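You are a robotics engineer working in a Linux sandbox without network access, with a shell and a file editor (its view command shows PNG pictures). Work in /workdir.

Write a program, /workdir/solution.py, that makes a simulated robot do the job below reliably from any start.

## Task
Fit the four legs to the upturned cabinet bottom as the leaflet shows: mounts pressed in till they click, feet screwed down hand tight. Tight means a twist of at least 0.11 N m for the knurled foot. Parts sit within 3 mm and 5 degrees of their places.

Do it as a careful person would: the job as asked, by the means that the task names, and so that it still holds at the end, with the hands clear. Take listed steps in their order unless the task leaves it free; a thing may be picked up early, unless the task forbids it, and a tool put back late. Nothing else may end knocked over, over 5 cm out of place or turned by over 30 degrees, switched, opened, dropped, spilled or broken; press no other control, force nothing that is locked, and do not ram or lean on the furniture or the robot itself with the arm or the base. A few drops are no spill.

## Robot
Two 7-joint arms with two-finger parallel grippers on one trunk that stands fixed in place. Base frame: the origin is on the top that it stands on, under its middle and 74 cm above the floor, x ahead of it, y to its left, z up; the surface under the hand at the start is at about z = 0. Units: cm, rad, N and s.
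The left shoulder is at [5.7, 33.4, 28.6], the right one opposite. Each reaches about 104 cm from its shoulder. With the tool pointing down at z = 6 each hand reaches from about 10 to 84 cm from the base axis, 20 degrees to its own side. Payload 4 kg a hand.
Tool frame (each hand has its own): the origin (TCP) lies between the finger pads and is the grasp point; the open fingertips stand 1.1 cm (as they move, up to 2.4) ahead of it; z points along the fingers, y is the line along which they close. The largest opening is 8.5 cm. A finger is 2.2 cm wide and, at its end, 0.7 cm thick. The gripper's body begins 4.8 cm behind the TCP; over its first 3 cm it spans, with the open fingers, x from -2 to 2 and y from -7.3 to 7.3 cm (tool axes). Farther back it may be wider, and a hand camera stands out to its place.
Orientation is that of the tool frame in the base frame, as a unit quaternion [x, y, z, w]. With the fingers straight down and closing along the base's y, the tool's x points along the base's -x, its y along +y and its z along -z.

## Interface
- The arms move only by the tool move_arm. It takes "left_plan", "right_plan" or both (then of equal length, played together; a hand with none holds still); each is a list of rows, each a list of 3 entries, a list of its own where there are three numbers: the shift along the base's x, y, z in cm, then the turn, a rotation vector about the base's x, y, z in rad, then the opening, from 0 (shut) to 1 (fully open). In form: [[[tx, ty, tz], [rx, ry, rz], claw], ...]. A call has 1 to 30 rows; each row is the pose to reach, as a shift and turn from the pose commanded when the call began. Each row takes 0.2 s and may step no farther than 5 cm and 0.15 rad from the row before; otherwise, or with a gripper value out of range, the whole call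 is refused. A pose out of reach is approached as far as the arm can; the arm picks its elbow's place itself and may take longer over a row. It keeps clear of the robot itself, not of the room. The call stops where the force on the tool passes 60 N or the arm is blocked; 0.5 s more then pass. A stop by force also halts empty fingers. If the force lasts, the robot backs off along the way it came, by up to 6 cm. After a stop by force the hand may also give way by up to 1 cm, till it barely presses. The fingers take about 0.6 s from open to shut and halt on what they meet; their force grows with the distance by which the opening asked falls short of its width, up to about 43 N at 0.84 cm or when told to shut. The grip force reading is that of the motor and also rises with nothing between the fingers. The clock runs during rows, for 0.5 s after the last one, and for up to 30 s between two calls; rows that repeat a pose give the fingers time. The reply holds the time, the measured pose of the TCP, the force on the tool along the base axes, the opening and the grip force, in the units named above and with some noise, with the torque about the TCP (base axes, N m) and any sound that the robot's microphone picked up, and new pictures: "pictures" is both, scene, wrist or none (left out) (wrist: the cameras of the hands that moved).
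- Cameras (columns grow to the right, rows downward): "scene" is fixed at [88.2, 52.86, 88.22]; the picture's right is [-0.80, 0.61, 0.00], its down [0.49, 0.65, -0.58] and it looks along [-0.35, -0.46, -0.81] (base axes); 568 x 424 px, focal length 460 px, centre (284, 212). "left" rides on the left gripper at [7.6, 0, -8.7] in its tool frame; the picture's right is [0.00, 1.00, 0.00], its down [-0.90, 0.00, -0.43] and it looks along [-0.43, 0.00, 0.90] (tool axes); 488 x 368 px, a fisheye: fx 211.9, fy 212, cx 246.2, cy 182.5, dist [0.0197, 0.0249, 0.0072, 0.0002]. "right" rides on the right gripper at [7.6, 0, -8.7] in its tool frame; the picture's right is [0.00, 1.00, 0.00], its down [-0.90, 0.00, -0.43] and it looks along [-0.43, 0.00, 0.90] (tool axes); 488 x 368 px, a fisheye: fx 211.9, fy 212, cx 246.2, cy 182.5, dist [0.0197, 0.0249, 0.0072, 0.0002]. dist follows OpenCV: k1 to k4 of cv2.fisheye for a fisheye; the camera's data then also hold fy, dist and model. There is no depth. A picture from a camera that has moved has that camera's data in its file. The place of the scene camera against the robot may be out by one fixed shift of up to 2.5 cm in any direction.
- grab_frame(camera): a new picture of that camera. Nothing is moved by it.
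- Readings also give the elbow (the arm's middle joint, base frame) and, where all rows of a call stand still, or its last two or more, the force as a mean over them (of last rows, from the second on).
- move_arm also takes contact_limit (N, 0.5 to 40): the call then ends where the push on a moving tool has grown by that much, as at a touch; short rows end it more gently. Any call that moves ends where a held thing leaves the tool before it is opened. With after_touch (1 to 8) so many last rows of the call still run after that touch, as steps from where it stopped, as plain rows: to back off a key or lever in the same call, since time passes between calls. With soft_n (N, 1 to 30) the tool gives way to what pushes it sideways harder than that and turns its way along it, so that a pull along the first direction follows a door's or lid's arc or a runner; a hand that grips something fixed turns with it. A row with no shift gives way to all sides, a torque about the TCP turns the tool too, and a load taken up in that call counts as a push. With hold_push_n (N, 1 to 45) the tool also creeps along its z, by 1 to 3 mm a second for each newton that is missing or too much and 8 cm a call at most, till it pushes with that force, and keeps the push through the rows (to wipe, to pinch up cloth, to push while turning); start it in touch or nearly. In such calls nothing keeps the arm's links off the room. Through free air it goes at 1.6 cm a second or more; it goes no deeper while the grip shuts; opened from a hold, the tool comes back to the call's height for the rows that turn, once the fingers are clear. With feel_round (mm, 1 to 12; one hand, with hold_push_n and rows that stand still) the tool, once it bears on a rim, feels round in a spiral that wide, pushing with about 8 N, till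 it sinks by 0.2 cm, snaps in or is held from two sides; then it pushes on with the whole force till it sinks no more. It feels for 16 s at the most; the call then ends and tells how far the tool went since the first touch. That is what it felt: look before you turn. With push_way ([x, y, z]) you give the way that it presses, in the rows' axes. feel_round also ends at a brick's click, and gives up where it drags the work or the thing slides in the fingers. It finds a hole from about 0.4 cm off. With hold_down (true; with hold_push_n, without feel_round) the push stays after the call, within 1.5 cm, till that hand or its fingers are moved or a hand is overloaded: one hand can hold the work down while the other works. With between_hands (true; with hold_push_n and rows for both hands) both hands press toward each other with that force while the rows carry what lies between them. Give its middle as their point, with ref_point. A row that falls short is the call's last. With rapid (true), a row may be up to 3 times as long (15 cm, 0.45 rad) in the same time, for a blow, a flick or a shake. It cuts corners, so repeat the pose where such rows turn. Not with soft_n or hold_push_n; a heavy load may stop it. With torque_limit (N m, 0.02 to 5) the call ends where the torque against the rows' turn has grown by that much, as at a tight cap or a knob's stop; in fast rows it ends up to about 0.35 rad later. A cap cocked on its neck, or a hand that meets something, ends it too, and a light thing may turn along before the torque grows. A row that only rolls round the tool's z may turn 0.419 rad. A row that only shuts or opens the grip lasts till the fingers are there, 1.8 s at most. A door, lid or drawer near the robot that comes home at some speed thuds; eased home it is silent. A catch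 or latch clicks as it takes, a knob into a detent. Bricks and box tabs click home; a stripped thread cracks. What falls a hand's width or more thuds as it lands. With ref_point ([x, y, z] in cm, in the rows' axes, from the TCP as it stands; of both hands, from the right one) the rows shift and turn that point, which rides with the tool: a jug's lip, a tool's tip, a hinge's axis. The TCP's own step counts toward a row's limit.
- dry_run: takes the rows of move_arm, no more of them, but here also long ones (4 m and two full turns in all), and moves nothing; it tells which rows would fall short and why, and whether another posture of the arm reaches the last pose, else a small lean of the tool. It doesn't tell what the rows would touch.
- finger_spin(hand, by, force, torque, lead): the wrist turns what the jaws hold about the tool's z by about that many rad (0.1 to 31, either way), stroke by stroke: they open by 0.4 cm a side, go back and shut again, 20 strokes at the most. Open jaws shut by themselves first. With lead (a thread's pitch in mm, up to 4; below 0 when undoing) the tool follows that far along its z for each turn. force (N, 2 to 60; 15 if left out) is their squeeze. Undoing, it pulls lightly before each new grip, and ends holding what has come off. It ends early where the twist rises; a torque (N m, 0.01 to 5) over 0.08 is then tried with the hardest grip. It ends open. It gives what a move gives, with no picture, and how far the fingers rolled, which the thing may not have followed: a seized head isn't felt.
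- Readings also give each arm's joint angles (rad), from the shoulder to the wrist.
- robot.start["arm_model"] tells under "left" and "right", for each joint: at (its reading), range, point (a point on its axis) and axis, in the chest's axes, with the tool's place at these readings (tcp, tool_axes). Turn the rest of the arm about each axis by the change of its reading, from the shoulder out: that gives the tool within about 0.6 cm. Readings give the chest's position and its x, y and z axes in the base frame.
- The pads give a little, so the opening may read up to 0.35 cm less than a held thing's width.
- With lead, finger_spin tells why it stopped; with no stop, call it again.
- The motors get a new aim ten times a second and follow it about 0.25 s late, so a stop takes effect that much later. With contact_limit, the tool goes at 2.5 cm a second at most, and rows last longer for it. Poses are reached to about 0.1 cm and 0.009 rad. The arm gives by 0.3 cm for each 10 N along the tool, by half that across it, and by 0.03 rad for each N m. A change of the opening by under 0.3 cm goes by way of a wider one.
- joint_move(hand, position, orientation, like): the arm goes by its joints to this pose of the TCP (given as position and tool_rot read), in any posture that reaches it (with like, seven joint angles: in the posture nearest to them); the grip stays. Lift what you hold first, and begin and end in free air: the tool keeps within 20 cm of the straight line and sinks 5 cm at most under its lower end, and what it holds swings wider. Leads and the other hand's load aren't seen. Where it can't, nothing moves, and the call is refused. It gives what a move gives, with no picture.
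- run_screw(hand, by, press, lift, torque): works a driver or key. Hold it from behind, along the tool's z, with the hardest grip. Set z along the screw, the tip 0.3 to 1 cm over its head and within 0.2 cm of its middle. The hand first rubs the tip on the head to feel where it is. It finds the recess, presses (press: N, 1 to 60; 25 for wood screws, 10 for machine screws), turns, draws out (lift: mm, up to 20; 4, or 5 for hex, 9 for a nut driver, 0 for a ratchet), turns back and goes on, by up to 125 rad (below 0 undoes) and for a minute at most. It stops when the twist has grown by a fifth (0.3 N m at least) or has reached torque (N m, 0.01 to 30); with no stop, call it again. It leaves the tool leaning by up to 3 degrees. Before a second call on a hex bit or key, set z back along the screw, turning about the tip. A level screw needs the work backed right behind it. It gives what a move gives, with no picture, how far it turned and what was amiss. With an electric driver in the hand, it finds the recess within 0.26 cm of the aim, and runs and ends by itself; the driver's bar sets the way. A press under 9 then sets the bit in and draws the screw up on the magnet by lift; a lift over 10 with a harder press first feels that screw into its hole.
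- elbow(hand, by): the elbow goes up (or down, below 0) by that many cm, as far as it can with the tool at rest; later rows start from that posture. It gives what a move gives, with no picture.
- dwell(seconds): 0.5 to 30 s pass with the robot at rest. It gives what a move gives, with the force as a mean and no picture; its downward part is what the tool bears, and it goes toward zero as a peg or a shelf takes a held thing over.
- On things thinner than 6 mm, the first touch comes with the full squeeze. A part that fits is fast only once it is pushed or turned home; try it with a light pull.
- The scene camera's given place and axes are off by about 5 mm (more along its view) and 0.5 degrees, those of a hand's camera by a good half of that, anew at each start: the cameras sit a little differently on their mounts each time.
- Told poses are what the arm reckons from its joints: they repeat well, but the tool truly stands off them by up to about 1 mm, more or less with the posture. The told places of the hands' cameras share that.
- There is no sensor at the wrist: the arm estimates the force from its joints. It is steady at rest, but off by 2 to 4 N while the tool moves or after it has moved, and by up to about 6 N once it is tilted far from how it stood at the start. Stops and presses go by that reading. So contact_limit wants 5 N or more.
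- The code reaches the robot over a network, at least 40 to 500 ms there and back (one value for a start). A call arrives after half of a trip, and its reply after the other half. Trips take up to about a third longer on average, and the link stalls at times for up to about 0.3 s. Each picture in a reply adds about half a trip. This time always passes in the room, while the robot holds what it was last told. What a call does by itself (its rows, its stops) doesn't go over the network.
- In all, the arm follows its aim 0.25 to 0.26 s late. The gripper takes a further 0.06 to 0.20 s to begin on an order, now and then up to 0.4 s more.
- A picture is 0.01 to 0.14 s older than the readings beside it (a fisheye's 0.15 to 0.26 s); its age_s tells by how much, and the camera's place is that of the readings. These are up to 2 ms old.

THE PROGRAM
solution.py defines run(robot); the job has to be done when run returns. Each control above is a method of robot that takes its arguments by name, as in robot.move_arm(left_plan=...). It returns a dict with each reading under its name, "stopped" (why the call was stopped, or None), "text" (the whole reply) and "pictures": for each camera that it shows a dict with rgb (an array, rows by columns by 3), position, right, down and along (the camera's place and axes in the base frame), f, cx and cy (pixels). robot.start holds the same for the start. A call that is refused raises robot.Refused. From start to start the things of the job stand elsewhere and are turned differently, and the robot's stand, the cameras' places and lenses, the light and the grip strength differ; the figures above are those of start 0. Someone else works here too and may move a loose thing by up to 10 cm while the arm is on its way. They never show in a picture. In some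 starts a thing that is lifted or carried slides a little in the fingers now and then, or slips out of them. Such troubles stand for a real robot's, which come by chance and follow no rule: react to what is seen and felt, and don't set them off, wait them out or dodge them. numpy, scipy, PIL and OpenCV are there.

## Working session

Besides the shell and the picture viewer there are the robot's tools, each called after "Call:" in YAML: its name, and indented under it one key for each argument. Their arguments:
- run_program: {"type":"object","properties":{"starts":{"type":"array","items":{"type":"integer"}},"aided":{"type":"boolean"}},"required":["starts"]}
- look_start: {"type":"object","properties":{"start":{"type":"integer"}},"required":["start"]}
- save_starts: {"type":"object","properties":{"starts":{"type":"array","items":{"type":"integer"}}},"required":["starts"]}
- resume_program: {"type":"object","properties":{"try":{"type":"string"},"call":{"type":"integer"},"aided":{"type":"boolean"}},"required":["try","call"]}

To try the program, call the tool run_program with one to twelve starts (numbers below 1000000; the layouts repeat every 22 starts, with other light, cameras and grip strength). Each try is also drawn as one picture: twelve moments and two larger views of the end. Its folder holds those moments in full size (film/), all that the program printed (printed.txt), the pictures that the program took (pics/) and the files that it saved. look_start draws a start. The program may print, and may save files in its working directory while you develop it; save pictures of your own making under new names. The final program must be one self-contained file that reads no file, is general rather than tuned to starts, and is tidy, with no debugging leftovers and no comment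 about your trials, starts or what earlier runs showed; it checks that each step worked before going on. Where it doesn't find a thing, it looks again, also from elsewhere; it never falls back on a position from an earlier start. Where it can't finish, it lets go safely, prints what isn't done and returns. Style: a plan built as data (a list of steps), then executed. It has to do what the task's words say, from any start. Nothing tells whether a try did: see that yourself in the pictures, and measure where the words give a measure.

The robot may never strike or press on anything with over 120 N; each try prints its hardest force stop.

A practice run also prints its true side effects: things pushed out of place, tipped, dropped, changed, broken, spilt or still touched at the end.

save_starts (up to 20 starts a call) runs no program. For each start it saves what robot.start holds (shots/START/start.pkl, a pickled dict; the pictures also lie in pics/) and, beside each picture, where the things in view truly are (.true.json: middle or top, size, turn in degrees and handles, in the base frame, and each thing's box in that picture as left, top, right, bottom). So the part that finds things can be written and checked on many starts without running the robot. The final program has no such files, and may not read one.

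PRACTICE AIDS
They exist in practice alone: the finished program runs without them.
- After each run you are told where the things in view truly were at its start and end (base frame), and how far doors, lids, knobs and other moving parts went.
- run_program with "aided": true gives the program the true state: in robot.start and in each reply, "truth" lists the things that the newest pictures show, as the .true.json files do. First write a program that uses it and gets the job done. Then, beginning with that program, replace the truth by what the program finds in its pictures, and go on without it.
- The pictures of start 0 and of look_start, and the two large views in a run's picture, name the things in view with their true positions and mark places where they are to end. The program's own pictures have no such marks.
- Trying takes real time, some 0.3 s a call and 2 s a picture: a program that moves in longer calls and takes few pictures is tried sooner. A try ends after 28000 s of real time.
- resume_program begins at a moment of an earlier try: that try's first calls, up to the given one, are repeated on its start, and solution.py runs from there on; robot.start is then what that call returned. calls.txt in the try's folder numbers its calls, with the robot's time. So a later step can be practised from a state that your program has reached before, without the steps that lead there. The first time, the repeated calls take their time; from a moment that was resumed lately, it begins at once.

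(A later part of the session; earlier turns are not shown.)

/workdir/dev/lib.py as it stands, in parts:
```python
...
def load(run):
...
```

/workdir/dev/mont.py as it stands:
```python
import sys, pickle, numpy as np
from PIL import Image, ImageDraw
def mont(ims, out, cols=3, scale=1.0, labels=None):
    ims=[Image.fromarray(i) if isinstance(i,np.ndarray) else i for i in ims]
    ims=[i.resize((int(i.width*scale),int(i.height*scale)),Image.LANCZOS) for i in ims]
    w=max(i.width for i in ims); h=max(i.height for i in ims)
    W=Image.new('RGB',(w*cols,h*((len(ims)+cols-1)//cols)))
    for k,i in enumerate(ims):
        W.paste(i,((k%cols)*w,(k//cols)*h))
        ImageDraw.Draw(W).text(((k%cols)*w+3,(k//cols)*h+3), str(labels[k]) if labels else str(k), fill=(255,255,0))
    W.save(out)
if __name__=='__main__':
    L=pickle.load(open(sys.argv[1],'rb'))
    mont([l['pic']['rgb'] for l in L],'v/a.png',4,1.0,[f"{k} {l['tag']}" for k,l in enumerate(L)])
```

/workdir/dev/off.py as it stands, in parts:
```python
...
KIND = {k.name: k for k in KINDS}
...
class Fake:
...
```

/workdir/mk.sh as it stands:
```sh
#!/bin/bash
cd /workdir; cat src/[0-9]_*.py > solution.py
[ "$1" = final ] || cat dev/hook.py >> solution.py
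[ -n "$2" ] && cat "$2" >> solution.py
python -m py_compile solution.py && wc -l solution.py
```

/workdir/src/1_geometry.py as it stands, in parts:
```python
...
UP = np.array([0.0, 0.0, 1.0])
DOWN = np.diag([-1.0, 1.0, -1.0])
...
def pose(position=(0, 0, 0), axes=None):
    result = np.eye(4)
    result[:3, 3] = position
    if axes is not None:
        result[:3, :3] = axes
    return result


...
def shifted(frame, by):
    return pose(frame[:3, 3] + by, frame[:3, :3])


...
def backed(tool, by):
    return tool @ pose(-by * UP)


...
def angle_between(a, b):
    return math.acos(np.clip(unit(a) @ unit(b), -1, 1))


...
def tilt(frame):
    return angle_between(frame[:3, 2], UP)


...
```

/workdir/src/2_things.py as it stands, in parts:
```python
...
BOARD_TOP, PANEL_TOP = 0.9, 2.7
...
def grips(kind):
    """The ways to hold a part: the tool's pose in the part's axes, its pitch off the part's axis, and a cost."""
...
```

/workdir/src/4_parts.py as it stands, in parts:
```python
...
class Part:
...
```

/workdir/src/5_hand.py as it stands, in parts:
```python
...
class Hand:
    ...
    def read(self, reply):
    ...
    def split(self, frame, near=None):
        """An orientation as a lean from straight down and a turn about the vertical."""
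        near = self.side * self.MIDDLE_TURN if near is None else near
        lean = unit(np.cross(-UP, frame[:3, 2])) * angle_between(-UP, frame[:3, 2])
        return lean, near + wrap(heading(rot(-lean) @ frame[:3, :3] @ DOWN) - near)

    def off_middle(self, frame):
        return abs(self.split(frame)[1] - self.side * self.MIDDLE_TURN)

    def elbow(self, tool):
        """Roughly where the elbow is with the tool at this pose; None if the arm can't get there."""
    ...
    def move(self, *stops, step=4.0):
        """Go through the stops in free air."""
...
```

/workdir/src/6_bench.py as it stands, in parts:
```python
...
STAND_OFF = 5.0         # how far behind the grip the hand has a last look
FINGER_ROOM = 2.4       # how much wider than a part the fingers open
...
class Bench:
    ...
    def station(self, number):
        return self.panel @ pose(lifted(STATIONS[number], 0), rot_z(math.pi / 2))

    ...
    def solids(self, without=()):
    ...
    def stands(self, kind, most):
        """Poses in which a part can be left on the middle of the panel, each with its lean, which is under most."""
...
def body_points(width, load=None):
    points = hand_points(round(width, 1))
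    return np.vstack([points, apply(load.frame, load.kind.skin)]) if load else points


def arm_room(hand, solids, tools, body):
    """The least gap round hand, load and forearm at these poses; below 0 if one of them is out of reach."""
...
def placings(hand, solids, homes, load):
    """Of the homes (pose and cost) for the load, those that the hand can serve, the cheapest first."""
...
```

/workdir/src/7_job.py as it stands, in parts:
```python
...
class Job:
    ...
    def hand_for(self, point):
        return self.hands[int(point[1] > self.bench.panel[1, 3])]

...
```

```bash
cd /workdir && sed -n 1,58p runs/016_start104/log.txt | grep -v "    st \|move_arm" | cut -c1-170 | tail -32; python - <<'E'
import pickle, numpy as np
np.set_printoptions(precision=2, suppress=True, linewidth=170)
V=pickle.load(open('runs/016_start104/views.pkl','rb'))
for i,v in enumerate(V[:42]):
    if v['hand']=='left': print(i, v['call'], v['tool'][:3,3], v['tool'][:3,2], v['tool'][:3,0])
E
cat > dev/x1.py <<'E'


def run(robot):
    s = robot.start
    print(s['left_joint angles'], s['left_elbow'], s['left_position'], s['left_tool_rot'])
    print(s['right_joint angles'], s['right_elbow'], s['right_position'])
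    print(list(s.keys()))
    r = robot.move_arm(left_plan=[[[0, 0, 4 * k], [0, 0, 0], 0] for k in range(1, 4)])
    print(r['left_joint angles'], r['left_elbow'], r['left_position'])
    for by in (-5, -5, 5, 5, 5):
        r = robot.elbow(hand='left', by=by)
        print(by, r['left_joint angles'], r['left_elbow'], r['left_position'], r['clock'], r['text'][-200:])
    r = robot.joint_move(hand='left', position=r['left_position'], orientation=r['left_tool_rot'], like=[-0.7, 0.45, -1.2, 1.54, 0.43, 1.44, 0])
    print(r['text'])
E
./mk.sh final dev/x1.py
```

```text
 133.9 #80     dry ['right hand would fall short: row 5, 6, 7, 8, 9, 10, 11, 12 (row 5: joint 6, 7 at its end (1 is at the shoulder); short by 1.7 cm and 1.763 rad; anoth
 142.3 #82 PICK right 0 direct mount [ 60.77 -21.6    3.  ] yaw -105.7 tilt 0.2 | err [-0.03 -0.   -0.1 ] yaw 0.3 tilt 0.2
 151.5 #87   picked lean 0 turn -2.9 op 4.05 load [0.   0.   2.37] pitch 0
 156.3 #90   v24 load moved 0.46 [ 1.  1. -1.] op 4.0 q 0.91 mount [50.11  1.34 12.18] yaw -90.8 tilt 1.5 | err [-0.09 -0.06 -0.12] yaw 0.2 tilt -0.5
 160.4 #92   v25 load moved 0.03 [ 0. -0. -0.] op 4.0 q 0.91 mount [ 56.53 -11.5    7.13] yaw -90.9 tilt 0.7 | err [-0.07 -0.1  -0.07] yaw 0.1 tilt -0.3
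 160.4 #92   v25 base q 0.91 (array([62.2 , -8.28,  2.68]), 90.0)
 168.9 #97   PRESSED mount search False proud -0.07 True
 174.8 #101   INPLACE True q 0.95 off [-0.04 -0.   -0.11] mount [62.2  -8.28  3.43] yaw -90.0 tilt 0.0 | err [-0.   -0.08 -0.07] yaw -0.0 tilt 0.0
 179.1 #103 PICK right 1 direct mount [ 50.88 -22.     2.99] yaw 179.9 tilt 0.2 | err [-0.02  0.   -0.11] yaw -0.1 tilt 0.2
 188.3 #108   picked lean 8 turn -1.6 op 4.05 load [-0.15 -0.    2.36] pitch 8
 194.5 #111   v28 load moved 0.13 [ 0. -0. -0.] op 4.05 q 0.89 mount [49.67  2.98 12.62] yaw 90.0 tilt 0.3 | err [-0.03 -0.12 -0.08] yaw -0.0 tilt -0.7
 198.6 #113   v29 load moved 0.06 [-0. -0. -0.] op 4.05 q 0.87 mount [55.5  14.19  7.54] yaw 89.9 tilt 0.2 | err [-0.1  -0.11 -0.16] yaw -0.1 tilt 0.2
 198.6 #113   v29 base q 0.87 (array([62.14, 14.09,  2.68]), 89.9)
 207.0 #118   PRESSED mount search False proud -0.10 True
 212.9 #122   INPLACE True q 0.94 off [ 0.03 -0.01 -0.14] mount [62.14 14.09  3.43] yaw 89.9 tilt 0.0 | err [-0.06 -0.11 -0.07] yaw -0.1 tilt 0.0
 218.2 #124 PICK right 2 direct mount [ 49.17 -37.59   2.81] yaw 147.0 tilt 0.2 | err [-0.03  0.01 -0.09] yaw -0.0 tilt 0.2
 227.3 #129   picked lean 0 turn -2.1 op 4.05 load [-0.   -0.    2.37] pitch 0
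 233.0 #132   v32 load moved 0.14 [ 0. -0. -0.] op 4.05 q 0.87 mount [49.72  2.96 12.62] yaw 90.0 tilt 0.5 | err [-0.08 -0.14 -0.08] yaw -0.0 tilt 0.5
 237.3 #134   v33 load moved 0.04 [-0.  0. -0.] op 4.05 q 0.89 mount [37.12 -8.23  7.63] yaw 89.5 tilt 0.5 | err [-0.08 -0.03 -0.07] yaw -0.5 tilt 0.5
 237.3 #134   v33 base q 0.89 (array([43.74, -8.27,  2.68]), 89.9)
 245.8 #139   PRESSED mount search False proud -0.03 True
 251.6 #143   INPLACE True q 0.94 off [-0.03  0.02 -0.09] mount [43.74 -8.27  3.43] yaw 89.9 tilt 0.0 | err [-0.06 -0.07 -0.07] yaw -0.1 tilt 0.0
 255.8 #145 PICK right 3 direct mount [ 70.57 -30.71   2.31] yaw 106.4 tilt 8.6 | err [-0.03 -0.01 -0.09] yaw 0.4 tilt 0.6
 264.8 #150   picked lean 9 turn -2.9 op 4.05 load [-0.   -0.    2.37] pitch 0
 270.4 #153   v36 load moved 0.20 [ 0. -0. -0.] op 4.05 q 0.91 mount [49.57  2.98 12.62] yaw 90.1 tilt 0.6 | err [-0.13 -0.02 -0.08] yaw 0.1 tilt 0.6
 274.7 #155   v37 load moved 0.07 [-0.  0.  0.] op 4.05 q 0.92 mount [37.16 14.17  7.55] yaw 90.2 tilt 0.3 | err [-0.04 -0.13 -0.05] yaw 0.2 tilt 0.3
 274.7 #155   v37 base q 0.92 (array([43.78, 14.1 ,  2.68]), 89.9)
 283.0 #160   PRESSED mount search False proud -0.06 True
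 289.3 #164   INPLACE True q 0.95 off [-0.02  0.04 -0.09] mount [43.78 14.1   3.43] yaw 89.9 tilt 0.0 | err [-0.02 -0.1  -0.07] yaw -0.1 tilt 0.0
 302.3 #168 PICK left 0 direct leg [52.78 31.45  5.05] yaw 43.2 tilt 0.3 | err [-0.02  0.05 -0.15] yaw 5.2 tilt 0.3
 311.7 #173   picked lean 8 turn 2.6 op 3.32 load [ 0.28 -0.    3.33] pitch 8
 311.7 #173 TROUBLE there is no way to bring the leg to its station q 0.79 v39
13 48 [52.92  7.   18.  ] [ 0.  0. -1.] [-0.07 -1.   -0.  ]
14 51 [51.01  4.99 20.03] [ 0. -0. -1.] [ 0.99 -0.14  0.  ]
15 54 [59.    6.97 21.96] [ 0.09  0.   -1.  ] [ 0.99 -0.14  0.09]
16 57 [59.93 24.97 22.02] [ 0.   -0.01 -1.  ] [ 0.99 -0.14  0.  ]
17 60 [60.08 40.97 21.98] [-0.  0. -1.] [ 0.99 -0.14 -0.  ]
18 63 [46.87 39.   24.  ] [ 0. -0. -1.] [ 0.03 -1.    0.  ]
19 66 [43.01 44.97 23.98] [-0.2   0.   -0.98] [-0.98  0.    0.2 ]
20 69 [43.01 26.96 24.03] [-0.2   0.   -0.98] [-0.98 -0.01  0.2 ]
21 72 [59.93 20.97 23.01] [ 0.  0. -1.] [-1.  0. -0.]
22 75 [60.02 41.02 23.  ] [-0. -0. -1.] [-1.  0.  0.]
39 169 [53.61 30.98 13.36] [-0.12  0.07 -0.99] [ 0.84 -0.53 -0.13]
40 181 [53.15 10.95 14.19] [-0.09  0.1  -0.99] [ 0.7  -0.7  -0.13]
1346 solution.py
```

Call:
resume_program:
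  try: "runs/016_start104"
  call: 173

```text
start 104: the program crashed; ended at 323 s after 7 calls; force stops 0; side effects: lg leg3 is still touched; picture: runs/017_start104/film.png
truly, at the start (base frame, cm): cabinet leg middle [37.2, 35.5, 5.2], turned -62.0 degrees; cabinet leg middle [69.1, 36.7, 5.2], turned 115.0 degrees; cabinet leg middle [48.0, 44.0, 5.2], turned -109.0 degrees; cabinet leg middle [52.8, 31.4, 5.2], turned -52.0 degrees; leg mount middle [60.8, -21.6, 3.1], turned 74.0 degrees; leg mount middle [70.6, -30.7, 2.4], turned -74.0 degrees; leg mount middle [50.9, -22.0, 3.1], turned 180.0 degrees; leg mount middle [49.2, -37.6, 2.9], turned -33.0 degrees; knurled foot middle [39.4, -37.3, 2.9], turned -84.0 degrees; knurled foot middle [32.1, -22.8, 2.0], turned -108.0 degrees; knurled foot middle [41.2, 27.5, 3.0], turned 88.0 degrees; knurled foot middle [57.1, 45.7, 2.9], turned -92.0 degrees; cabinet bottom panel middle [53.0, 3.0, 1.8], turned 90.0 degrees; leg job board middle [53.5, 3.0, 1.9], turned 90.0 degrees; leg leaflet middle [23.1, 5.1, 13.3], turned 91.0 degrees
truly, at the end (base frame, cm): cabinet leg middle [37.2, 35.5, 5.2], turned -62.0 degrees; cabinet leg middle [69.1, 36.7, 5.2], turned 115.0 degrees; cabinet leg middle [48.0, 44.0, 5.2], turned -109.0 degrees; cabinet leg middle [52.8, 31.4, 21.1], turned -52.0 degrees; leg mount middle [62.2, -8.2, 3.5], turned 90.0 degrees; leg mount middle [43.8, 14.2, 3.5], turned -90.0 degrees; leg mount middle [62.2, 14.2, 3.5], turned 90.0 degrees; leg mount middle [43.8, -8.2, 3.5], turned -90.0 degrees; knurled foot middle [39.4, -37.3, 2.9], turned -84.0 degrees; knurled foot middle [32.1, -22.8, 2.0], turned -108.0 degrees; knurled foot middle [41.2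, 27.5, 3.0], turned 88.0 degrees; knurled foot middle [57.1, 45.7, 2.9], turned -92.0 degrees; crew t-shirt middle [41.9, -56.7, 4.6], its own corners (two of the hem, then the upper outer ends) [[28.6, -57.1, 0.6], [42.7, -55.2, 0.5], [32.4, -66.9, 0.8], [33.9, -51.2, 0.5]], the middle of its top edge [55.2, -59.9, 1.3], 14% lying open; cabinet bottom panel middle [53.0, 3.0, 1.8], turned 90.0 degrees; washing tray middle [28.0, -58.5, 2.5], turned 90.0 degrees; leg job board middle [53.5, 3.0, 1.9], turned 90.0 degrees
ght_wrist_force', 'right_moment', 'right_opening', 'right_gripper_force', 'right_joint angles', 'right_elbow', "left joints allow a turn about the tool's z of", 'chest position', 'chest axes', 'pictures', 'arm_model']
[2.683, -0.649, 2.257, 1.398, 0.52, 1.468, 0.112] [29.19, 42.67, 62.41] [52.88, 31.38, 24.48]
-5 [2.55, -0.838, 1.838, 1.405, 0.787, 1.627, -0.119] [32.4, 49.1, 57.21] [52.87, 31.38, 24.4] 315.2 oint angles: [-0.208, 0.272, 0.086, 1.595, -0.028, 1.276, 0.291]
right_elbow: [17.0, -35.89, 69.12]
chest position: [-0.01, 0.01, 28.59]
chest axes: [[1.0, 0.0, 0.0], [0.0, 1.0, 0.0], [0.0, 0.0, 1.0]]
-5 [2.531, -0.979, 1.607, 1.405, 0.946, 1.77, -0.248] [35.0, 51.78, 52.6] [52.85, 31.38, 24.39] 316.7 oint angles: [-0.208, 0.272, 0.086, 1.595, -0.028, 1.276, 0.291]
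right_elbow: [17.0, -35.89, 69.12]
chest position: [-0.01, 0.01, 28.59]
chest axes: [[1.0, 0.0, 0.0], [0.0, 1.0, 0.0], [0.0, 0.0, 1.0]]
5 [2.548, -0.845, 1.826, 1.405, 0.794, 1.634, -0.126] [32.48, 49.2, 56.99] [52.87, 31.38, 24.43] 318.3 oint angles: [-0.208, 0.272, 0.086, 1.595, -0.028, 1.276, 0.291]
right_elbow: [17.0, -35.89, 69.12]
chest position: [-0.01, 0.01, 28.59]
chest axes: [[1.0, 0.0, 0.0], [0.0, 1.0, 0.0], [0.0, 0.0, 1.0]]
5 [2.653, -0.674, 2.189, 1.4, 0.56, 1.485, 0.077] [29.61, 43.81, 61.8] [52.88, 31.38, 24.43] 320.1 oint angles: [-0.208, 0.272, 0.086, 1.595, -0.028, 1.276, 0.291]
right_elbow: [17.0, -35.89, 69.12]
chest position: [-0.01, 0.01, 28.59]
chest axes: [[1.0, 0.0, 0.0], [0.0, 1.0, 0.0], [0.0, 0.0, 1.0]]
5 [2.869, -0.557, 2.635, 1.393, 0.316, 1.395, 0.293] [27.6, 37.21, 64.49] [52.88, 31.39, 24.44] 322.0 oint angles: [-0.208, 0.272, 0.086, 1.595, -0.028, 1.276, 0.291]
right_elbow: [17.0, -35.89, 69.12]
chest position: [-0.01, 0.01, 28.59]
chest axes: [[1.0, 0.0, 0.0], [0.0, 1.0, 0.0], [0.0, 0.0, 1.0]]
Traceback (most recent call last):
  File "solution.py", line 1345, in run
    r = robot.joint_move(hand='left', position=r['left_position'], orientation=r['left_tool_rot'], like=[-0.7, 0.45, -1.2, 1.54, 0.43, 1.44, 0])
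Refused: it found no way there; nothing moved
```

```bash
cd /workdir && head -3 runs/017_start104/printed.txt | cut -c1-700; ls shots | tr '\n' ' '; python - <<'E'
import pickle, numpy as np, os
np.set_printoptions(precision=2, suppress=True, linewidth=170)
for n in sorted(map(int, os.listdir('shots'))):
    s=pickle.load(open(f'shots/{n}/start.pkl','rb'))
    print(n, np.array(s['left_joint angles']), np.array(s['left_position']).round(), np.array(s['right_joint angles']), np.array(s['right_position']).round())
E
```

```text
[2.714, -0.787, 2.346, 1.585, 0.63, 1.183, 0.009] [33.5, 43.68, 58.6] [52.87, 31.38, 12.43] [0.959, -0.275, -0.067, -0.02]
[-0.208, 0.272, 0.086, 1.595, -0.028, 1.276, 0.291] [17.0, -35.89, 69.12] [46.01, -43.92, 28.95]
['stopped', 'text', 'clock', 'left_position', 'left_tool_rot', 'left_wrist_force', 'left_moment', 'left_opening', 'left_gripper_force', 'left_joint angles', 'left_elbow', 'right_position', 'right_tool_rot', 'right_wrist_force', 'right_moment', 'right_opening', 'right_gripper_force', 'right_joint angles', 'right_elbow', "left joints allow a turn about the tool's z of", 'chest position', 'chest axes', 'pictures', 'arm_model']
0 1 10 11 12 13 14 15 16 17 18 19 2 20 21 22 23 24 25 3 4 44 45 5 6 7 8 9 0 [-0.7   0.46 -1.21  1.54  0.43  1.44  2.62] [46. 29. 32.] [-0.15  0.35 -0.79  1.6   0.25  1.3   2.47] [ 43. -16.  29.]
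1 [ 0.26  0.39 -0.42  1.38  0.16  1.41  2.46] [45. 10. 32.] [-0.45  0.54 -1.02  1.59  0.47  1.28  2.5 ] [ 49. -25.  25.]
2 [-0.15  0.35 -0.74  1.7   0.25  1.19  2.49] [43. 17. 26.] [-0.57  0.58 -1.23  1.55  0.55  1.4   2.45] [ 48. -26.  28.]
3 [-0.03  0.31 -0.64  1.5   0.19  1.39  2.52] [43. 16. 32.] [-0.61  0.55 -1.3   1.43  0.53  1.55  2.48] [ 47. -27.  34.]
4 [-0.68  0.47 -1.52  1.55  0.47  1.57  2.31] [40. 22. 36.] [-0.07  0.34 -0.71  1.55  0.23  1.33  2.48] [ 43. -15.  30.]
5 [ 0.01  0.34 -0.56  1.67  0.19  1.19  2.52] [43. 16. 26.] [-0.35  0.24 -0.87  1.56  0.18  1.43  2.61] [ 41. -21.  34.]
6 [-0.77  0.47 -1.29  1.54  0.45  1.47  2.61] [45. 30. 33.] [ 0.2   0.44 -0.51  1.51  0.22  1.25  2.4 ] [45. -9. 26.]
7 [-0.84  0.55 -1.41  1.63  0.55  1.44  2.51] [45. 31. 30.] [ 0.13  0.4  -0.57  1.49  0.22  1.32  2.43] [ 45. -11.  29.]
8 [-0.57  0.64 -1.15  1.52  0.6   1.37  2.52] [51. 29. 26.] [-0.01  0.38 -0.66  1.62  0.25  1.22  2.44] [ 44. -14.  26.]
9 [-0.42  0.3  -0.95  1.73  0.25  1.24  2.54] [41. 21. 28.] [-0.14  0.34 -0.78  1.58  0.25  1.32  2.47] [ 43. -16.  30.]
10 [-0.29  0.53 -0.89  1.47  0.41  1.34  2.51] [50. 21. 27.] [-0.33  0.56 -0.97  1.48  0.46  1.35  2.47] [ 50. -21.  27.]
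11 [ 2.33 -0.72  1.29  1.76  0.69  1.61  2.04] [39. 24. 31.] [ 0.    0.34 -0.64  1.52  0.21  1.35  2.48] [ 44. -14.  31.]
12 [ 0.21  0.45 -0.52  1.5   0.23  1.25  2.39] [45.  9. 26.] [-0.56  0.67 -1.09  1.43  0.59  1.4   2.6 ] [ 54. -31.  26.]
13 [-0.09  0.23 -0.58  1.57  0.12  1.38  2.64] [42. 19. 33.] [-0.14  0.35 -0.77  1.62  0.26  1.28  2.46] [ 43. -16.  28.]
14 [-0.7   0.55 -1.64  1.57  0.55  1.61  2.22] [40. 22. 35.] [-0.35  0.56 -0.97  1.52  0.47  1.32  2.47] [ 50. -22.  26.]
15 [-0.77  0.58 -1.7   1.65  0.58  1.58  2.19] [39. 24. 34.] [ 0.18  0.42 -0.53  1.48  0.22  1.29  2.41] [ 45. -10.  28.]
16 [-0.36  0.44 -0.79  1.6   0.33  1.24  2.65] [48. 25. 26.] [ 0.03  0.37 -0.66  1.44  0.23  1.41  2.44] [ 44. -13.  32.]
17 [ 0.12  0.4  -0.53  1.59  0.21  1.21  2.45] [44. 12. 26.] [-0.73  0.62 -1.45  1.54  0.62  1.53  2.42] [ 46. -29.  31.]
18 [-0.17  0.36 -0.84  1.58  0.28  1.32  2.44] [43. 16. 30.] [-0.7   0.62 -1.43  1.53  0.62  1.52  2.41] [ 47. -28.  31.]
19 [ 0.06  0.26 -0.48  1.44  0.12  1.48  2.61] [43. 16. 36.] [-0.01  0.35 -0.7   1.41  0.22  1.47  2.46] [ 44. -14.  34.]
20 [-0.63  0.46 -1.1   1.6   0.42  1.33  2.61] [46. 28. 29.] [-0.2   0.32 -0.8   1.62  0.24  1.3   2.51] [ 42. -18.  29.]
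21 [-0.03  0.33 -0.63  1.58  0.2   1.3   2.51] [43. 16. 29.] [-0.32  0.27 -0.87  1.59  0.21  1.38  2.57] [ 42. -20.  32.]
22 [ 2.27 -0.78  1.32  1.57  0.77  1.75  2.26] [45. 31. 34.] [ 0.08  0.41 -0.59  1.59  0.24  1.22  2.42] [ 44. -12.  26.]
23 [-0.07  0.3  -0.65  1.55  0.18  1.35  2.54] [43. 17. 31.] [-0.47  0.47 -0.95  1.6   0.39  1.27  2.6 ] [ 48. -26.  26.]
24 [ 0.14  0.29 -0.41  1.48  0.12  1.4   2.58] [44. 15. 33.] [-0.53  0.38 -1.25  1.54  0.36  1.48  2.41] [ 41. -20.  34.]
25 [ 0.04  0.55 -0.83  1.5   0.41  1.28  2.22] [45.  8. 25.] [-0.51  0.39 -1.24  1.53  0.37  1.49  2.4 ] [ 42. -20.  34.]
44 [-0.23  0.23 -0.7   1.65  0.15  1.32  2.64] [41. 21. 31.] [ 0.14  0.36 -0.54  1.4   0.18  1.43  2.47] [ 45. -12.  33.]
45 [ 0.    0.42 -0.69  1.6   0.28  1.23  2.4 ] [44. 13. 26.] [-0.5   0.54 -1.19  1.4   0.5   1.53  2.48] [ 49. -24.  33.]
```

Call:
save_starts:
  starts: [5000,5001,5002,5003,5004,5005,5006,5007,5008,5009,5010,5011,5012,5013,5014,5015,5016,5017,5018,5019]

```text
shots/5000: start.pkl, pics/000_scene.true.json, pics/000_right.true.json, pics/000_left.true.json
shots/5001: start.pkl, pics/000_scene.true.json, pics/000_right.true.json, pics/000_left.true.json
shots/5002: start.pkl, pics/000_scene.true.json, pics/000_right.true.json, pics/000_left.true.json
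shots/5003: start.pkl, pics/000_scene.true.json, pics/000_right.true.json, pics/000_left.true.json
shots/5004: start.pkl, pics/000_scene.true.json, pics/000_right.true.json, pics/000_left.true.json
shots/5005: start.pkl, pics/000_scene.true.json, pics/000_right.true.json, pics/000_left.true.json
shots/5006: start.pkl, pics/000_scene.true.json, pics/000_right.true.json, pics/000_left.true.json
shots/5007: start.pkl, pics/000_scene.true.json, pics/000_right.true.json, pics/000_left.true.json
shots/5008: start.pkl, pics/000_scene.true.json, pics/000_right.true.json, pics/000_left.true.json
shots/5009: start.pkl, pics/000_scene.true.json, pics/000_right.true.json, pics/000_left.true.json
shots/5010: start.pkl, pics/000_scene.true.json, pics/000_right.true.json, pics/000_left.true.json
shots/5011: start.pkl, pics/000_scene.true.json, pics/000_right.true.json, pics/000_left.true.json
shots/5012: start.pkl, pics/000_scene.true.json, pics/000_right.true.json, pics/000_left.true.json
shots/5013: start.pkl, pics/000_scene.true.json, pics/000_right.true.json, pics/000_left.true.json
shots/5014: start.pkl, pics/000_scene.true.json, pics/000_right.true.json, pics/000_left.true.json
shots/5015: start.pkl, pics/000_scene.true.json, pics/000_right.true.json, pics/000_left.true.json
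shots/5016: start.pkl, pics/000_scene.true.json, pics/000_right.true.json, pics/000_left.true.json
shots/5017: start.pkl, pics/000_scene.true.json, pics/000_right.true.json, pics/000_left.true.json
shots/5018: start.pkl, pics/000_scene.true.json, pics/000_right.true.json, pics/000_left.true.json
shots/5019: start.pkl, pics/000_scene.true.json, pics/000_right.true.json, pics/000_left.true.json
```

```bash
cd /workdir && cat > dev/x1.py <<'E'


def run(robot):
    np.set_printoptions(precision=2, suppress=True, linewidth=170)
    h = Hand(robot, 'left', 1); h.claw = 0
    def say(t):
        r = h.reply
        print(t, r['left_joint angles'], r['left_elbow'], r['left_position'], r['clock'])
    h.move(shifted(h.tool, 15 * UP)); say('up')
    for x, z in ((46, 30), (42, 35), (38, 39)):
        h.move(pose([x, 33, z], DOWN)); say('to')
        try:
            r = h.read(robot.joint_move(hand='left', position=h.reply['left_position'], orientation=h.reply['left_tool_rot'], like=[0, 0.3, -0.3, 1.55, 0.1, 1.4, 2.5]))
            say('jm'); print(r['text'][:300])
            break
        except robot.Refused as e:
            print(e)
    h.move(pose([53, 0, 22], DOWN)); say('mid')
E
./mk.sh final dev/x1.py
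```

```text
1350 solution.py
```

Call:
resume_program:
  try: "runs/016_start104"
  call: 173

```text
start 104: the program ran to its end; ended at 336 s after 8 calls; force stops 0; side effects: lg leg3 is still touched; picture: runs/019_start104/film.png
truly, at the start (base frame, cm): cabinet leg middle [37.2, 35.5, 5.2], turned -62.0 degrees; cabinet leg middle [69.1, 36.7, 5.2], turned 115.0 degrees; cabinet leg middle [48.0, 44.0, 5.2], turned -109.0 degrees; cabinet leg middle [52.8, 31.4, 5.2], turned -52.0 degrees; leg mount middle [60.8, -21.6, 3.1], turned 74.0 degrees; leg mount middle [70.6, -30.7, 2.4], turned -74.0 degrees; leg mount middle [50.9, -22.0, 3.1], turned 180.0 degrees; leg mount middle [49.2, -37.6, 2.9], turned -33.0 degrees; knurled foot middle [39.4, -37.3, 2.9], turned -84.0 degrees; knurled foot middle [32.1, -22.8, 2.0], turned -108.0 degrees; knurled foot middle [41.2, 27.5, 3.0], turned 88.0 degrees; knurled foot middle [57.1, 45.7, 2.9], turned -92.0 degrees; cabinet bottom panel middle [53.0, 3.0, 1.8], turned 90.0 degrees; leg job board middle [53.5, 3.0, 1.9], turned 90.0 degrees; leg leaflet middle [23.1, 5.1, 13.3], turned 91.0 degrees
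truly, at the end (base frame, cm): cabinet leg middle [37.2, 35.5, 5.2], turned -62.0 degrees; cabinet leg middle [69.1, 36.7, 5.2], turned 115.0 degrees; cabinet leg middle [48.0, 44.0, 5.2], turned -109.0 degrees; cabinet leg middle [52.6, 0.0, 18.7], turned 164.0 degrees; leg mount middle [62.2, -8.2, 3.5], turned 90.0 degrees; leg mount middle [43.8, 14.2, 3.5], turned -90.0 degrees; leg mount middle [62.2, 14.2, 3.5], turned 90.0 degrees; leg mount middle [43.8, -8.2, 3.5], turned -90.0 degrees; knurled foot middle [39.4, -37.3, 2.9], turned -84.0 degrees; knurled foot middle [32.1, -22.8, 2.0], turned -108.0 degrees; knurled foot middle [41.2, 27.5, 3.0], turned 88.0 degrees; knurled foot middle [57.1, 45.7, 2.9], turned -92.0 degrees; cabinet bottom panel middle [53.0, 3.0, 1.8], turned 90.0 degrees; leg job board middle [53.5, 3.0, 1.9], turned 90.0 degrees; crew t-shirt middle [41.9, -56.7, 4.6], its own corners (two of the hem, then the upper outer ends) [[28.6, -57.1, 0.6], [42.7, -55.2, 0.5], [32.4, -66.9, 0.8], [33.9, -51.2, 0.5]], the middle of its top edge [55.2, -59.9, 1.3], 14% lying open; leg leaflet middle [23.1, 5.1, 13.3], turned 91.0 degrees
up [2.684, -0.627, 2.243, 1.335, 0.503, 1.545, 0.134] [28.49, 42.27, 63.01] [52.85, 31.35, 27.42] 313.5
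to [2.236, -0.84, 1.368, 1.635, 0.82, 1.681, 2.293] [25.9, 56.69, 57.12] [46.04, 33.01, 29.97] 318.7
it found no way there; nothing moved
to [2.136, -0.754, 1.236, 1.621, 0.719, 1.761, 2.293] [22.01, 56.4, 59.69] [42.01, 32.99, 35.05] 320.5
it found no way there; nothing moved
to [2.033, -0.691, 1.101, 1.606, 0.63, 1.836, 2.285] [18.59, 56.19, 61.31] [37.92, 33.01, 38.98] 322.3
jm [-1.234, 0.321, -1.627, 1.555, 0.321, 1.604, 2.758] [9.0, 45.4, 68.69] [37.93, 33.02, 38.98] 332.2
clock: 332.2
left_position: [37.93, 33.02, 38.98]
left_tool_rot: [0.0, 1.0, 0.0, 0.0]
left_wrist_force: [-2.9, -1.1, 1.0]
left_moment: [0.25, -0.3, 0.04]
left_opening: 3.28
left_gripper_force: 27.9
left_joint angles: [-1.234, 0.321, -1.627, 1.555, 0.321, 1.604, 2.758]
left_elbow: [9.0, 45.4, 68.69]

mid [0.211, 0.874, -0.953, 1.105, 0.682, 1.461, 2.108] [37.39, 27.11, 56.01] [53.01, -0.03, 21.98] 335.4
```

```bash
cd /workdir && python - <<'E'
import pickle, numpy as np, os, json
np.set_printoptions(precision=2, suppress=True, linewidth=170)
for n in range(5000,5020):
    s=pickle.load(open(f'shots/{n}/start.pkl','rb'))
    print(n, np.array(s['left_joint angles']), np.array(s['left_position']).round(), np.array(s['right_joint angles']), np.array(s['right_position']).round())
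print(s["left joints allow a turn about the tool's z of"] if "left joints allow a turn about the tool's z of" in s else s.keys())
# all loose parts that are not upright, and extents
import glob
rows={}
for n in sorted(map(int, os.listdir('shots'))):
    T={}
    for f in glob.glob(f'shots/{n}/pics/*.true.json'):
        d=json.load(open(f))
        d=d if isinstance(d,list) else d.get('things',d)
        for t in d: T[(t['name'],tuple(t.get('centre') or ()))]=t
    panel=[t for t in T.values() if 'panel' in t['name']][0]['centre']
    leaf=[t for t in T.values() if 'leaflet' in t['name']]
    out=[f"{t['name'].split()[-1]}{t['centre']} y{t['yaw']} t{t['tilt']}" for t in T.values() if t['name'] in('leg mount','cabinet leg','knurled foot') and (t['tilt']>20 or t['centre'][0]<30 or t['centre'][0]>72 or abs(t['centre'][1]-panel[1])<19)]
    if n>=5000 or n<22: print(n, n%22, panel[:2], leaf and (leaf[0]['centre'][:2], leaf[0]['yaw']), out)
E
```

```text
5000 [-0.71  0.61 -1.28  1.42  0.58  1.53  2.6 ] [50. 33. 32.] [ 0.1   0.33 -0.55  1.39  0.17  1.47  2.5 ] [ 44. -13.  34.]
5001 [-0.31  0.41 -0.72  1.56  0.28  1.28  2.7 ] [48. 25. 28.] [ 0.    0.36 -0.67  1.49  0.23  1.38  2.45] [ 44. -14.  31.]
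5002 [-0.52  0.21 -0.98  1.65  0.18  1.37  2.65] [40. 23. 33.] [-0.38  0.52 -1.02  1.41  0.45  1.45  2.5 ] [ 50. -22.  31.]
5003 [-0.41  0.36 -1.06  1.64  0.32  1.33  2.44] [42. 19. 30.] [-0.07  0.35 -0.74  1.52  0.24  1.36  2.46] [ 44. -15.  31.]
5004 [-0.7   0.44 -1.2   1.48  0.41  1.5   2.64] [46. 29. 34.] [-0.06  0.34 -0.7   1.52  0.22  1.36  2.49] [ 43. -15.  31.]
5005 [-0.66  0.42 -1.17  1.45  0.39  1.52  2.65] [46. 29. 35.] [-0.1   0.33 -0.75  1.48  0.23  1.42  2.48] [ 43. -15.  33.]
5006 [-0.04  0.29 -0.64  1.48  0.17  1.43  2.54] [43. 16. 34.] [-0.73  0.55 -1.41  1.47  0.54  1.57  2.5 ] [ 46. -29.  34.]
5007 [-0.26  0.41 -0.69  1.51  0.26  1.31  2.69] [49. 24. 29.] [ 0.1   0.41 -0.6   1.5   0.23  1.31  2.42] [ 45. -11.  29.]
5008 [-0.52  0.7  -1.3   1.57  0.68  1.4   2.3 ] [49. 24. 25.] [-0.16  0.3  -0.79  1.48  0.22  1.45  2.51] [ 43. -17.  34.]
5009 [ 0.32  0.6   0.78  1.36 -0.42  1.35 -2.68] [57. 39. 25.] [ 0.16  0.41 -0.54  1.48  0.21  1.31  2.42] [ 45. -11.  28.]
5010 [-0.15  0.26 -0.65  1.68  0.17  1.25  2.6 ] [42. 19. 29.] [ 0.14  0.41 -0.58  1.46  0.23  1.33  2.41] [ 45. -10.  29.]
5011 [ 0.04  0.29 -0.52  1.54  0.15  1.35  2.56] [43. 16. 31.] [-0.5   0.5  -1.06  1.54  0.45  1.36  2.54] [ 48. -25.  28.]
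5012 [ 0.09  0.39 -0.59  1.5   0.22  1.32  2.44] [44. 12. 29.] [-0.47  0.52 -1.08  1.49  0.46  1.41  2.51] [ 49. -24.  30.]
5013 [-0.52  0.67 -1.29  1.54  0.65  1.42  2.33] [49. 24. 27.] [-0.41  0.57 -1.05  1.53  0.51  1.34  2.45] [ 49. -23.  26.]
5014 [-0.61  0.49 -1.17  1.51  0.45  1.44  2.56] [47. 27. 31.] [-0.13  0.34 -0.76  1.55  0.24  1.35  2.48] [ 43. -16.  31.]
5015 [-0.67  0.53 -1.48  1.72  0.53  1.4   2.24] [40. 22. 29.] [-0.24  0.27 -0.83  1.5   0.2   1.46  2.56] [ 42. -19.  35.]
5016 [-0.47  0.34 -1.15  1.5   0.31  1.5   2.46] [42. 20. 35.] [-0.06  0.34 -0.72  1.47  0.22  1.42  2.48] [ 44. -15.  33.]
5017 [ 0.01  0.39 -0.67  1.56  0.25  1.28  2.43] [44. 13. 28.] [-0.39  0.33 -1.03  1.58  0.28  1.4   2.48] [ 42. -19.  32.]
5018 [-0.15  0.29 -0.68  1.69  0.19  1.23  2.57] [42. 19. 28.] [-0.14  0.33 -0.77  1.55  0.23  1.36  2.48] [ 43. -16.  31.]
5019 [ 0.1   0.32 -0.52  1.43  0.16  1.43  2.52] [44. 14. 33.] [-0.69  0.56 -1.38  1.47  0.55  1.55  2.48] [ 47. -28.  33.]
dict_keys(['stopped', 'text', 'clock', 'left_position', 'left_tool_rot', 'left_wrist_force', 'left_moment', 'left_opening', 'left_gripper_force', 'left_joint angles', 'left_elbow', 'right_position', 'right_tool_rot', 'right_wrist_force', 'right_moment', 'right_opening', 'right_gripper_force', 'right_joint angles', 'right_elbow', 'chest position', 'chest axes', 'pictures', 'arm_model'])
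0 0 [53.0, 3.0] ([20.5, 4.2], 89.0) ['mount[54.1, -27.4, 2.8] y-12.0 t29']
1 1 [53.0, -2.0] ([20.6, -3.8], 80.0) ['leg[72.8, 4.8, 4.3] y17.0 t0']
2 2 [53.0, -2.0] ([24.7, -3.7], 90.0) ['leg[28.4, 31.8, 1.6] y80.0 t90', 'mount[71.3, -11.0, 2.0] y-89.0 t0']
3 3 [53.0, -2.0] ([25.2, -2.0], 90.0) ['leg[73.3, 3.4, 4.3] y83.0 t0', 'mount[71.7, -27.0, 2.2] y-73.0 t37', 'mount[62.7, -40.1, 2.8] y-175.0 t29', 'foot[33.5, -27.7, 1.9] y-136.0 t60']
4 4 [53.0, 3.0] ([24.1, 1.0], 88.0) ['leg[72.3, 29.0, 4.3] y-41.0 t0', 'mount[73.0, -7.7, 2.0] y-72.0 t0']
5 5 [53.0, -7.0] ([23.7, -4.7], 89.0) ['leg[72.1, 29.4, 4.3] y-9.0 t0', 'mount[71.9, -12.2, 2.0] y88.0 t0']
6 6 [53.0, 3.0] ([20.8, 1.3], 85.0) ['mount[68.0, -36.5, 2.8] y57.0 t29', 'foot[34.9, 28.8, 1.9] y-176.0 t60']
7 7 [53.0, 3.0] ([23.9, 3.6], 92.0) ['leg[73.5, 19.3, 4.3] y173.0 t0', 'mount[49.7, -25.1, 2.8] y-178.0 t29']
8 8 [53.0, 3.0] ([23.9, 2.8], 89.0) ['leg[70.2, 21.4, 5.2] y9.0 t0', 'leg[73.9, 36.0, 4.3] y-13.0 t0', 'mount[33.8, -33.0, 1.9] y-66.0 t29', 'foot[72.1, 7.3, 2.0] y75.0 t0']
9 9 [53.0, -2.0] ([21.0, -6.3], 96.0) ['mount[71.9, -9.2, 2.0] y-89.0 t0']
10 10 [53.0, 3.0] ([21.0, -2.6], 87.0) ['mount[71.9, -15.7, 2.0] y95.0 t0', 'mount[52.3, -18.3, 2.8] y-174.0 t29']
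11 11 [53.0, 3.0] ([23.1, 1.1], 94.0) []
12 12 [53.0, -7.0] ([22.2, -6.2], 92.0) ['mount[73.5, -33.2, 2.4] y84.0 t102']
13 13 [53.0, -2.0] ([21.3, -4.2], 89.0) ['leg[72.3, 4.6, 4.3] y105.0 t0', 'mount[70.3, -39.2, 2.4] y23.0 t22', 'foot[34.6, 33.3, 1.9] y-132.0 t59']
14 14 [48.0, -2.0] ([20.2, -2.0], 90.0) ['mount[68.9, -38.1, 2.4] y92.0 t104', 'foot[26.1, -27.7, 2.0] y94.0 t0']
15 15 [53.0, 3.0] ([22.4, 4.8], 96.0) ['leg[72.6, 16.7, 4.3] y-155.0 t0']
16 16 [53.0, 3.0] ([23.1, 5.1], 91.0) []
17 17 [48.0, -2.0] ([18.8, -0.1], 88.0) ['leg[29.5, 26.0, 4.3] y-96.0 t0', 'foot[27.7, -28.8, 2.0] y-71.0 t0']
18 18 [48.0, -2.0] ([18.3, -3.5], 94.0) ['leg[67.6, 9.4, 4.3] y67.0 t0', 'leg[23.2, 23.0, 1.6] y92.0 t90', 'mount[59.2, -32.8, 2.8] y0.0 t29', 'foot[29.0, -34.2, 2.0] y15.0 t0']
19 19 [53.0, 3.0] ([21.0, -2.1], 98.0) ['leg[73.7, 19.0, 4.3] y141.0 t0', 'foot[34.6, 29.9, 1.9] y74.0 t60']
20 20 [53.0, 3.0] ([21.1, 3.4], 97.0) []
21 21 [48.0, -2.0] ([18.2, -2.8], 93.0) ['leg[65.3, 4.5, 5.2] y-156.0 t0', 'mount[47.3, -40.7, 2.8] y15.0 t29', 'mount[65.2, -28.9, 2.4] y24.0 t22', 'foot[26.2, -34.2, 2.0] y-119.0 t0']
5000 6 [53.0, 3.0] ([20.8, 1.4], 85.0) ['mount[68.0, -36.5, 2.8] y57.0 t29', 'foot[34.9, 28.8, 1.9] y-176.0 t60']
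5001 7 [53.0, 3.0] ([23.9, 3.7], 92.0) ['leg[73.5, 19.3, 4.3] y173.0 t0', 'mount[49.7, -25.1, 2.8] y-178.0 t29']
5002 8 [53.0, 3.0] ([23.9, 2.8], 89.0) ['leg[70.2, 21.4, 5.2] y9.0 t0', 'leg[73.9, 36.0, 4.3] y-13.0 t0', 'mount[33.8, -33.0, 1.9] y-66.0 t29', 'foot[72.1, 7.3, 2.0] y75.0 t0']
5003 9 [53.0, -2.0] ([22.0, -6.4], 98.0) ['mount[71.9, -9.2, 2.0] y-89.0 t0']
5004 10 [53.0, 3.0] ([21.0, -2.6], 87.0) ['mount[71.9, -15.7, 2.0] y95.0 t0', 'mount[52.3, -18.3, 2.8] y-174.0 t29']
5005 11 [53.0, 3.0] ([23.1, 1.2], 94.0) []
5006 12 [53.0, -7.0] ([22.2, -6.2], 92.0) ['mount[73.5, -33.2, 2.4] y84.0 t102']
5007 13 [53.0, -2.0] ([21.3, -4.2], 89.0) ['leg[72.3, 4.6, 4.3] y105.0 t0', 'mount[70.3, -39.2, 2.4] y23.0 t22', 'foot[34.6, 33.3, 1.9] y-132.0 t59']
5008 14 [48.0, -2.0] ([20.2, -2.0], 90.0) ['mount[68.9, -38.1, 2.4] y92.0 t104', 'foot[26.1, -27.7, 2.0] y94.0 t0']
5009 15 [53.0, 3.0] ([22.4, 4.8], 96.0) ['leg[72.6, 16.7, 4.3] y-155.0 t0']
5010 16 [53.0, 3.0] ([23.1, 5.1], 91.0) []
5011 17 [48.0, -2.0] ([18.8, -0.1], 88.0) ['leg[29.5, 26.0, 4.3] y-96.0 t0', 'foot[27.7, -28.8, 2.0] y-71.0 t0']
5012 18 [48.0, -2.0] ([18.3, -3.5], 94.0) ['leg[67.6, 9.4, 4.3] y67.0 t0', 'leg[23.2, 23.0, 1.6] y92.0 t90', 'mount[59.2, -32.8, 2.8] y0.0 t29', 'foot[29.0, -34.2, 2.0] y15.0 t0']
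5013 19 [53.0, 3.0] ([21.0, -2.1], 98.0) ['leg[73.7, 19.0, 4.3] y141.0 t0', 'foot[34.6, 29.9, 1.9] y74.0 t60']
5014 20 [53.0, 3.0] ([21.1, 3.4], 97.0) []
5015 21 [48.0, -2.0] ([18.2, -2.8], 93.0) ['leg[65.3, 4.5, 5.2] y-156.0 t0', 'mount[47.3, -40.7, 2.8] y15.0 t29', 'mount[65.2, -28.9, 2.4] y24.0 t22', 'foot[26.2, -34.2, 2.0] y-119.0 t0']
5016 0 [53.0, 3.0] ([20.5, 4.2], 89.0) ['mount[54.1, -27.4, 2.8] y-12.0 t29']
5017 1 [53.0, -2.0] ([20.6, -3.8], 80.0) ['leg[72.8, 4.8, 4.3] y17.0 t0']
5018 2 [53.0, -2.0] ([24.7, -3.7], 90.0) ['leg[28.4, 31.8, 1.6] y80.0 t90', 'mount[71.3, -11.0, 2.0] y-89.0 t0']
5019 3 [53.0, -2.0] ([25.2, -2.0], 90.0) ['leg[73.3, 3.4, 4.3] y83.0 t0', 'mount[71.7, -27.0, 2.2] y-73.0 t37', 'mount[62.7, -40.1, 2.8] y-175.0 t29', 'foot[33.5, -27.7, 1.9] y-136.0 t60']
```

```bash
cd /workdir && cat > dev/t5.py <<'E'
exec(open('/workdir/dev/off.py').read())
import re, collections
def bench_of(run, vi=-1, n=12):
    V = pickle.load(open(run + '/views.pkl', 'rb'))
    line = [l for l in open(run + '/log.txt') if 'STOCK' in l][0]
    p = [float(x) for x in re.search(r'panel \[([^\]]*)\]', line).group(1).split()]
    l = [float(x) for x in re.search(r'leaflet \[([^\]]*)\]', line).group(1).split()]
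    job = Job(Fake(n)); b = job.bench
    b.panel = pose(p); b.board = shifted(b.panel, -PANEL_TOP * UP); b.leaflet = pose([*l, 0])
    for k, f in V[vi]['parts']:
        st = [i for i in range(4) if np.linalg.norm((b.station(i) - f)[:2, 3]) < 1]
        if st: b.fitted[KIND[k], st[0]] = np.linalg.inv(b.panel) @ f
        else: b.loose.append(Part(KIND[k], f, 0.9))
    return job, b
if __name__ == '__main__':
  for run in ('runs/016_start106', 'runs/016_start112', 'runs/016_start113'):
    job, b = bench_of(run)
    part = [p for p in b.loose if tilt(p.frame) > 0.8][0]
    print(run, part.kind.name, part.frame[:3, 3], part.frame[:3, 2], b.leaflet[:2, 3], len(b.fitted))
    h = job.hand_for(part.frame[:3, 3]); around = b.solids([part])
    why = collections.Counter()
    for grip, pitch, cost in grips(part.kind):
        tool = part.frame @ grip
        lean = angle_between(tool[:3, 2], -UP)
        if lean < 1.15 and abs(tool[2, 1]) < 0.65:
            g1 = arm_room(h, around, [backed(tool, back) for back in (0, 2.5, STAND_OFF)], body_points(part.kind.width + FINGER_ROOM))
            g2 = arm_room(h, around, [shifted(tool, z * UP) for z in (0, 3, 7, 11)], body_points(part.kind.width))
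            ok = None
            if g1 > .2 and g2 > .2 and h.off_middle(tool) < 2.7: ok = any(placings(h, around, b.stands(part.kind, 0.1), Part(part.kind, np.linalg.inv(grip))))
            why[round(np.degrees(pitch)), 'reach' if min(g1, g2) < -8 else 'hit' if min(g1, g2) < .2 else 'turn' if h.off_middle(tool) > 2.7 else ok] += 1
    print(sorted(why.items(), key=str))
E
python dev/t5.py; grep -h "dry\|TROUBLE" runs/016_start106/log.txt | cut -c1-150 | head; grep -h "dry\|TROUBLE" runs/016_start112/log.txt | cut -c1-150 | head
```

```text
runs/016_start106 leg [23.07 22.97  1.54] [-1.   -0.04 -0.01] [18.1  -3.67] 7
[((102, 'hit'), 8), ((102, 'reach'), 10), ((110, 'hit'), 16), ((110, 'reach'), 2), ((120, 'hit'), 18), ((135, 'hit'), 12), ((150, 'hit'), 10), ((35, 'hit'), 2), ((35, 'reach'), 4), ((45, 'reach'), 6), ((55, 'reach'), 18), ((65, 'reach'), 18), ((75, 'hit'), 6), ((75, 'reach'), 12), ((85, 'hit'), 6), ((85, 'reach'), 12), ((95, 'hit'), 6), ((95, 'reach'), 12)]
runs/016_start112 leg [ 16.7  -49.93   5.6 ] [ 0.97 -0.18 -0.18] [24.69 -3.61] 7
[((102, 'hit'), 6), ((102, 'reach'), 12), ((110, 'hit'), 6), ((110, 'reach'), 12), ((120, 'hit'), 6), ((120, 'reach'), 12), ((135, 'hit'), 4), ((135, 'reach'), 8), ((150, 'hit'), 4), ((150, 'reach'), 6), ((165, 'reach'), 4), ((35, 'hit'), 2), ((45, 'hit'), 6), ((55, 'hit'), 18), ((65, 'hit'), 18), ((75, 'hit'), 18), ((85, 'hit'), 12), ((85, 'reach'), 6), ((95, 'hit'), 8), ((95, 'reach'), 10)]
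runs/016_start113 foot [ 33.44 -27.75   1.77] [-0.8   0.29  0.53] [25.12 -2.25] 11
[((0, 'reach'), 28), ((102, 'hit'), 28), ((110, 'hit'), 20), ((120, 'hit'), 12), ((16, 'reach'), 28), ((24, 'reach'), 28), ((35, 'hit'), 4), ((35, 'reach'), 24), ((45, 'hit'), 12), ((45, 'reach'), 16), ((55, 'hit'), 16), ((55, 'reach'), 12), ((65, 'hit'), 20), ((65, 'reach'), 8), ((75, 'hit'), 28), ((8, 'reach'), 56), ((85, 'hit'), 28), ((95, 'hit'), 28)]
 377.5 #243 TROUBLE there is no way to take hold of a leg q 0.85 v54
 456.8 #300 TROUBLE there is no way to take hold of a leg q 0.94 v71
 544.4 #355 TROUBLE there is no way to take hold of a leg q 0.92 v88
 631.2 #410 TROUBLE there is no way to take hold of a leg q 0.91 v105
 717.1 #465 TROUBLE there is no way to take hold of a leg q 0.92 v122
 803.1 #520 TROUBLE there is no way to take hold of a leg q 0.89 v139
 347.4 #227 TROUBLE there is no way to take hold of a leg q 0.84 v52
 426.4 #284 TROUBLE there is no way to take hold of a leg q 0.94 v69
 509.4 #339 TROUBLE there is no way to take hold of a leg q 0.93 v86
 591.6 #394 TROUBLE there is no way to take hold of a leg q 0.94 v103
 674.9 #449 TROUBLE there is no way to take hold of a leg q 0.94 v120
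 758.0 #504 TROUBLE there is no way to take hold of a leg q 0.92 v137
```

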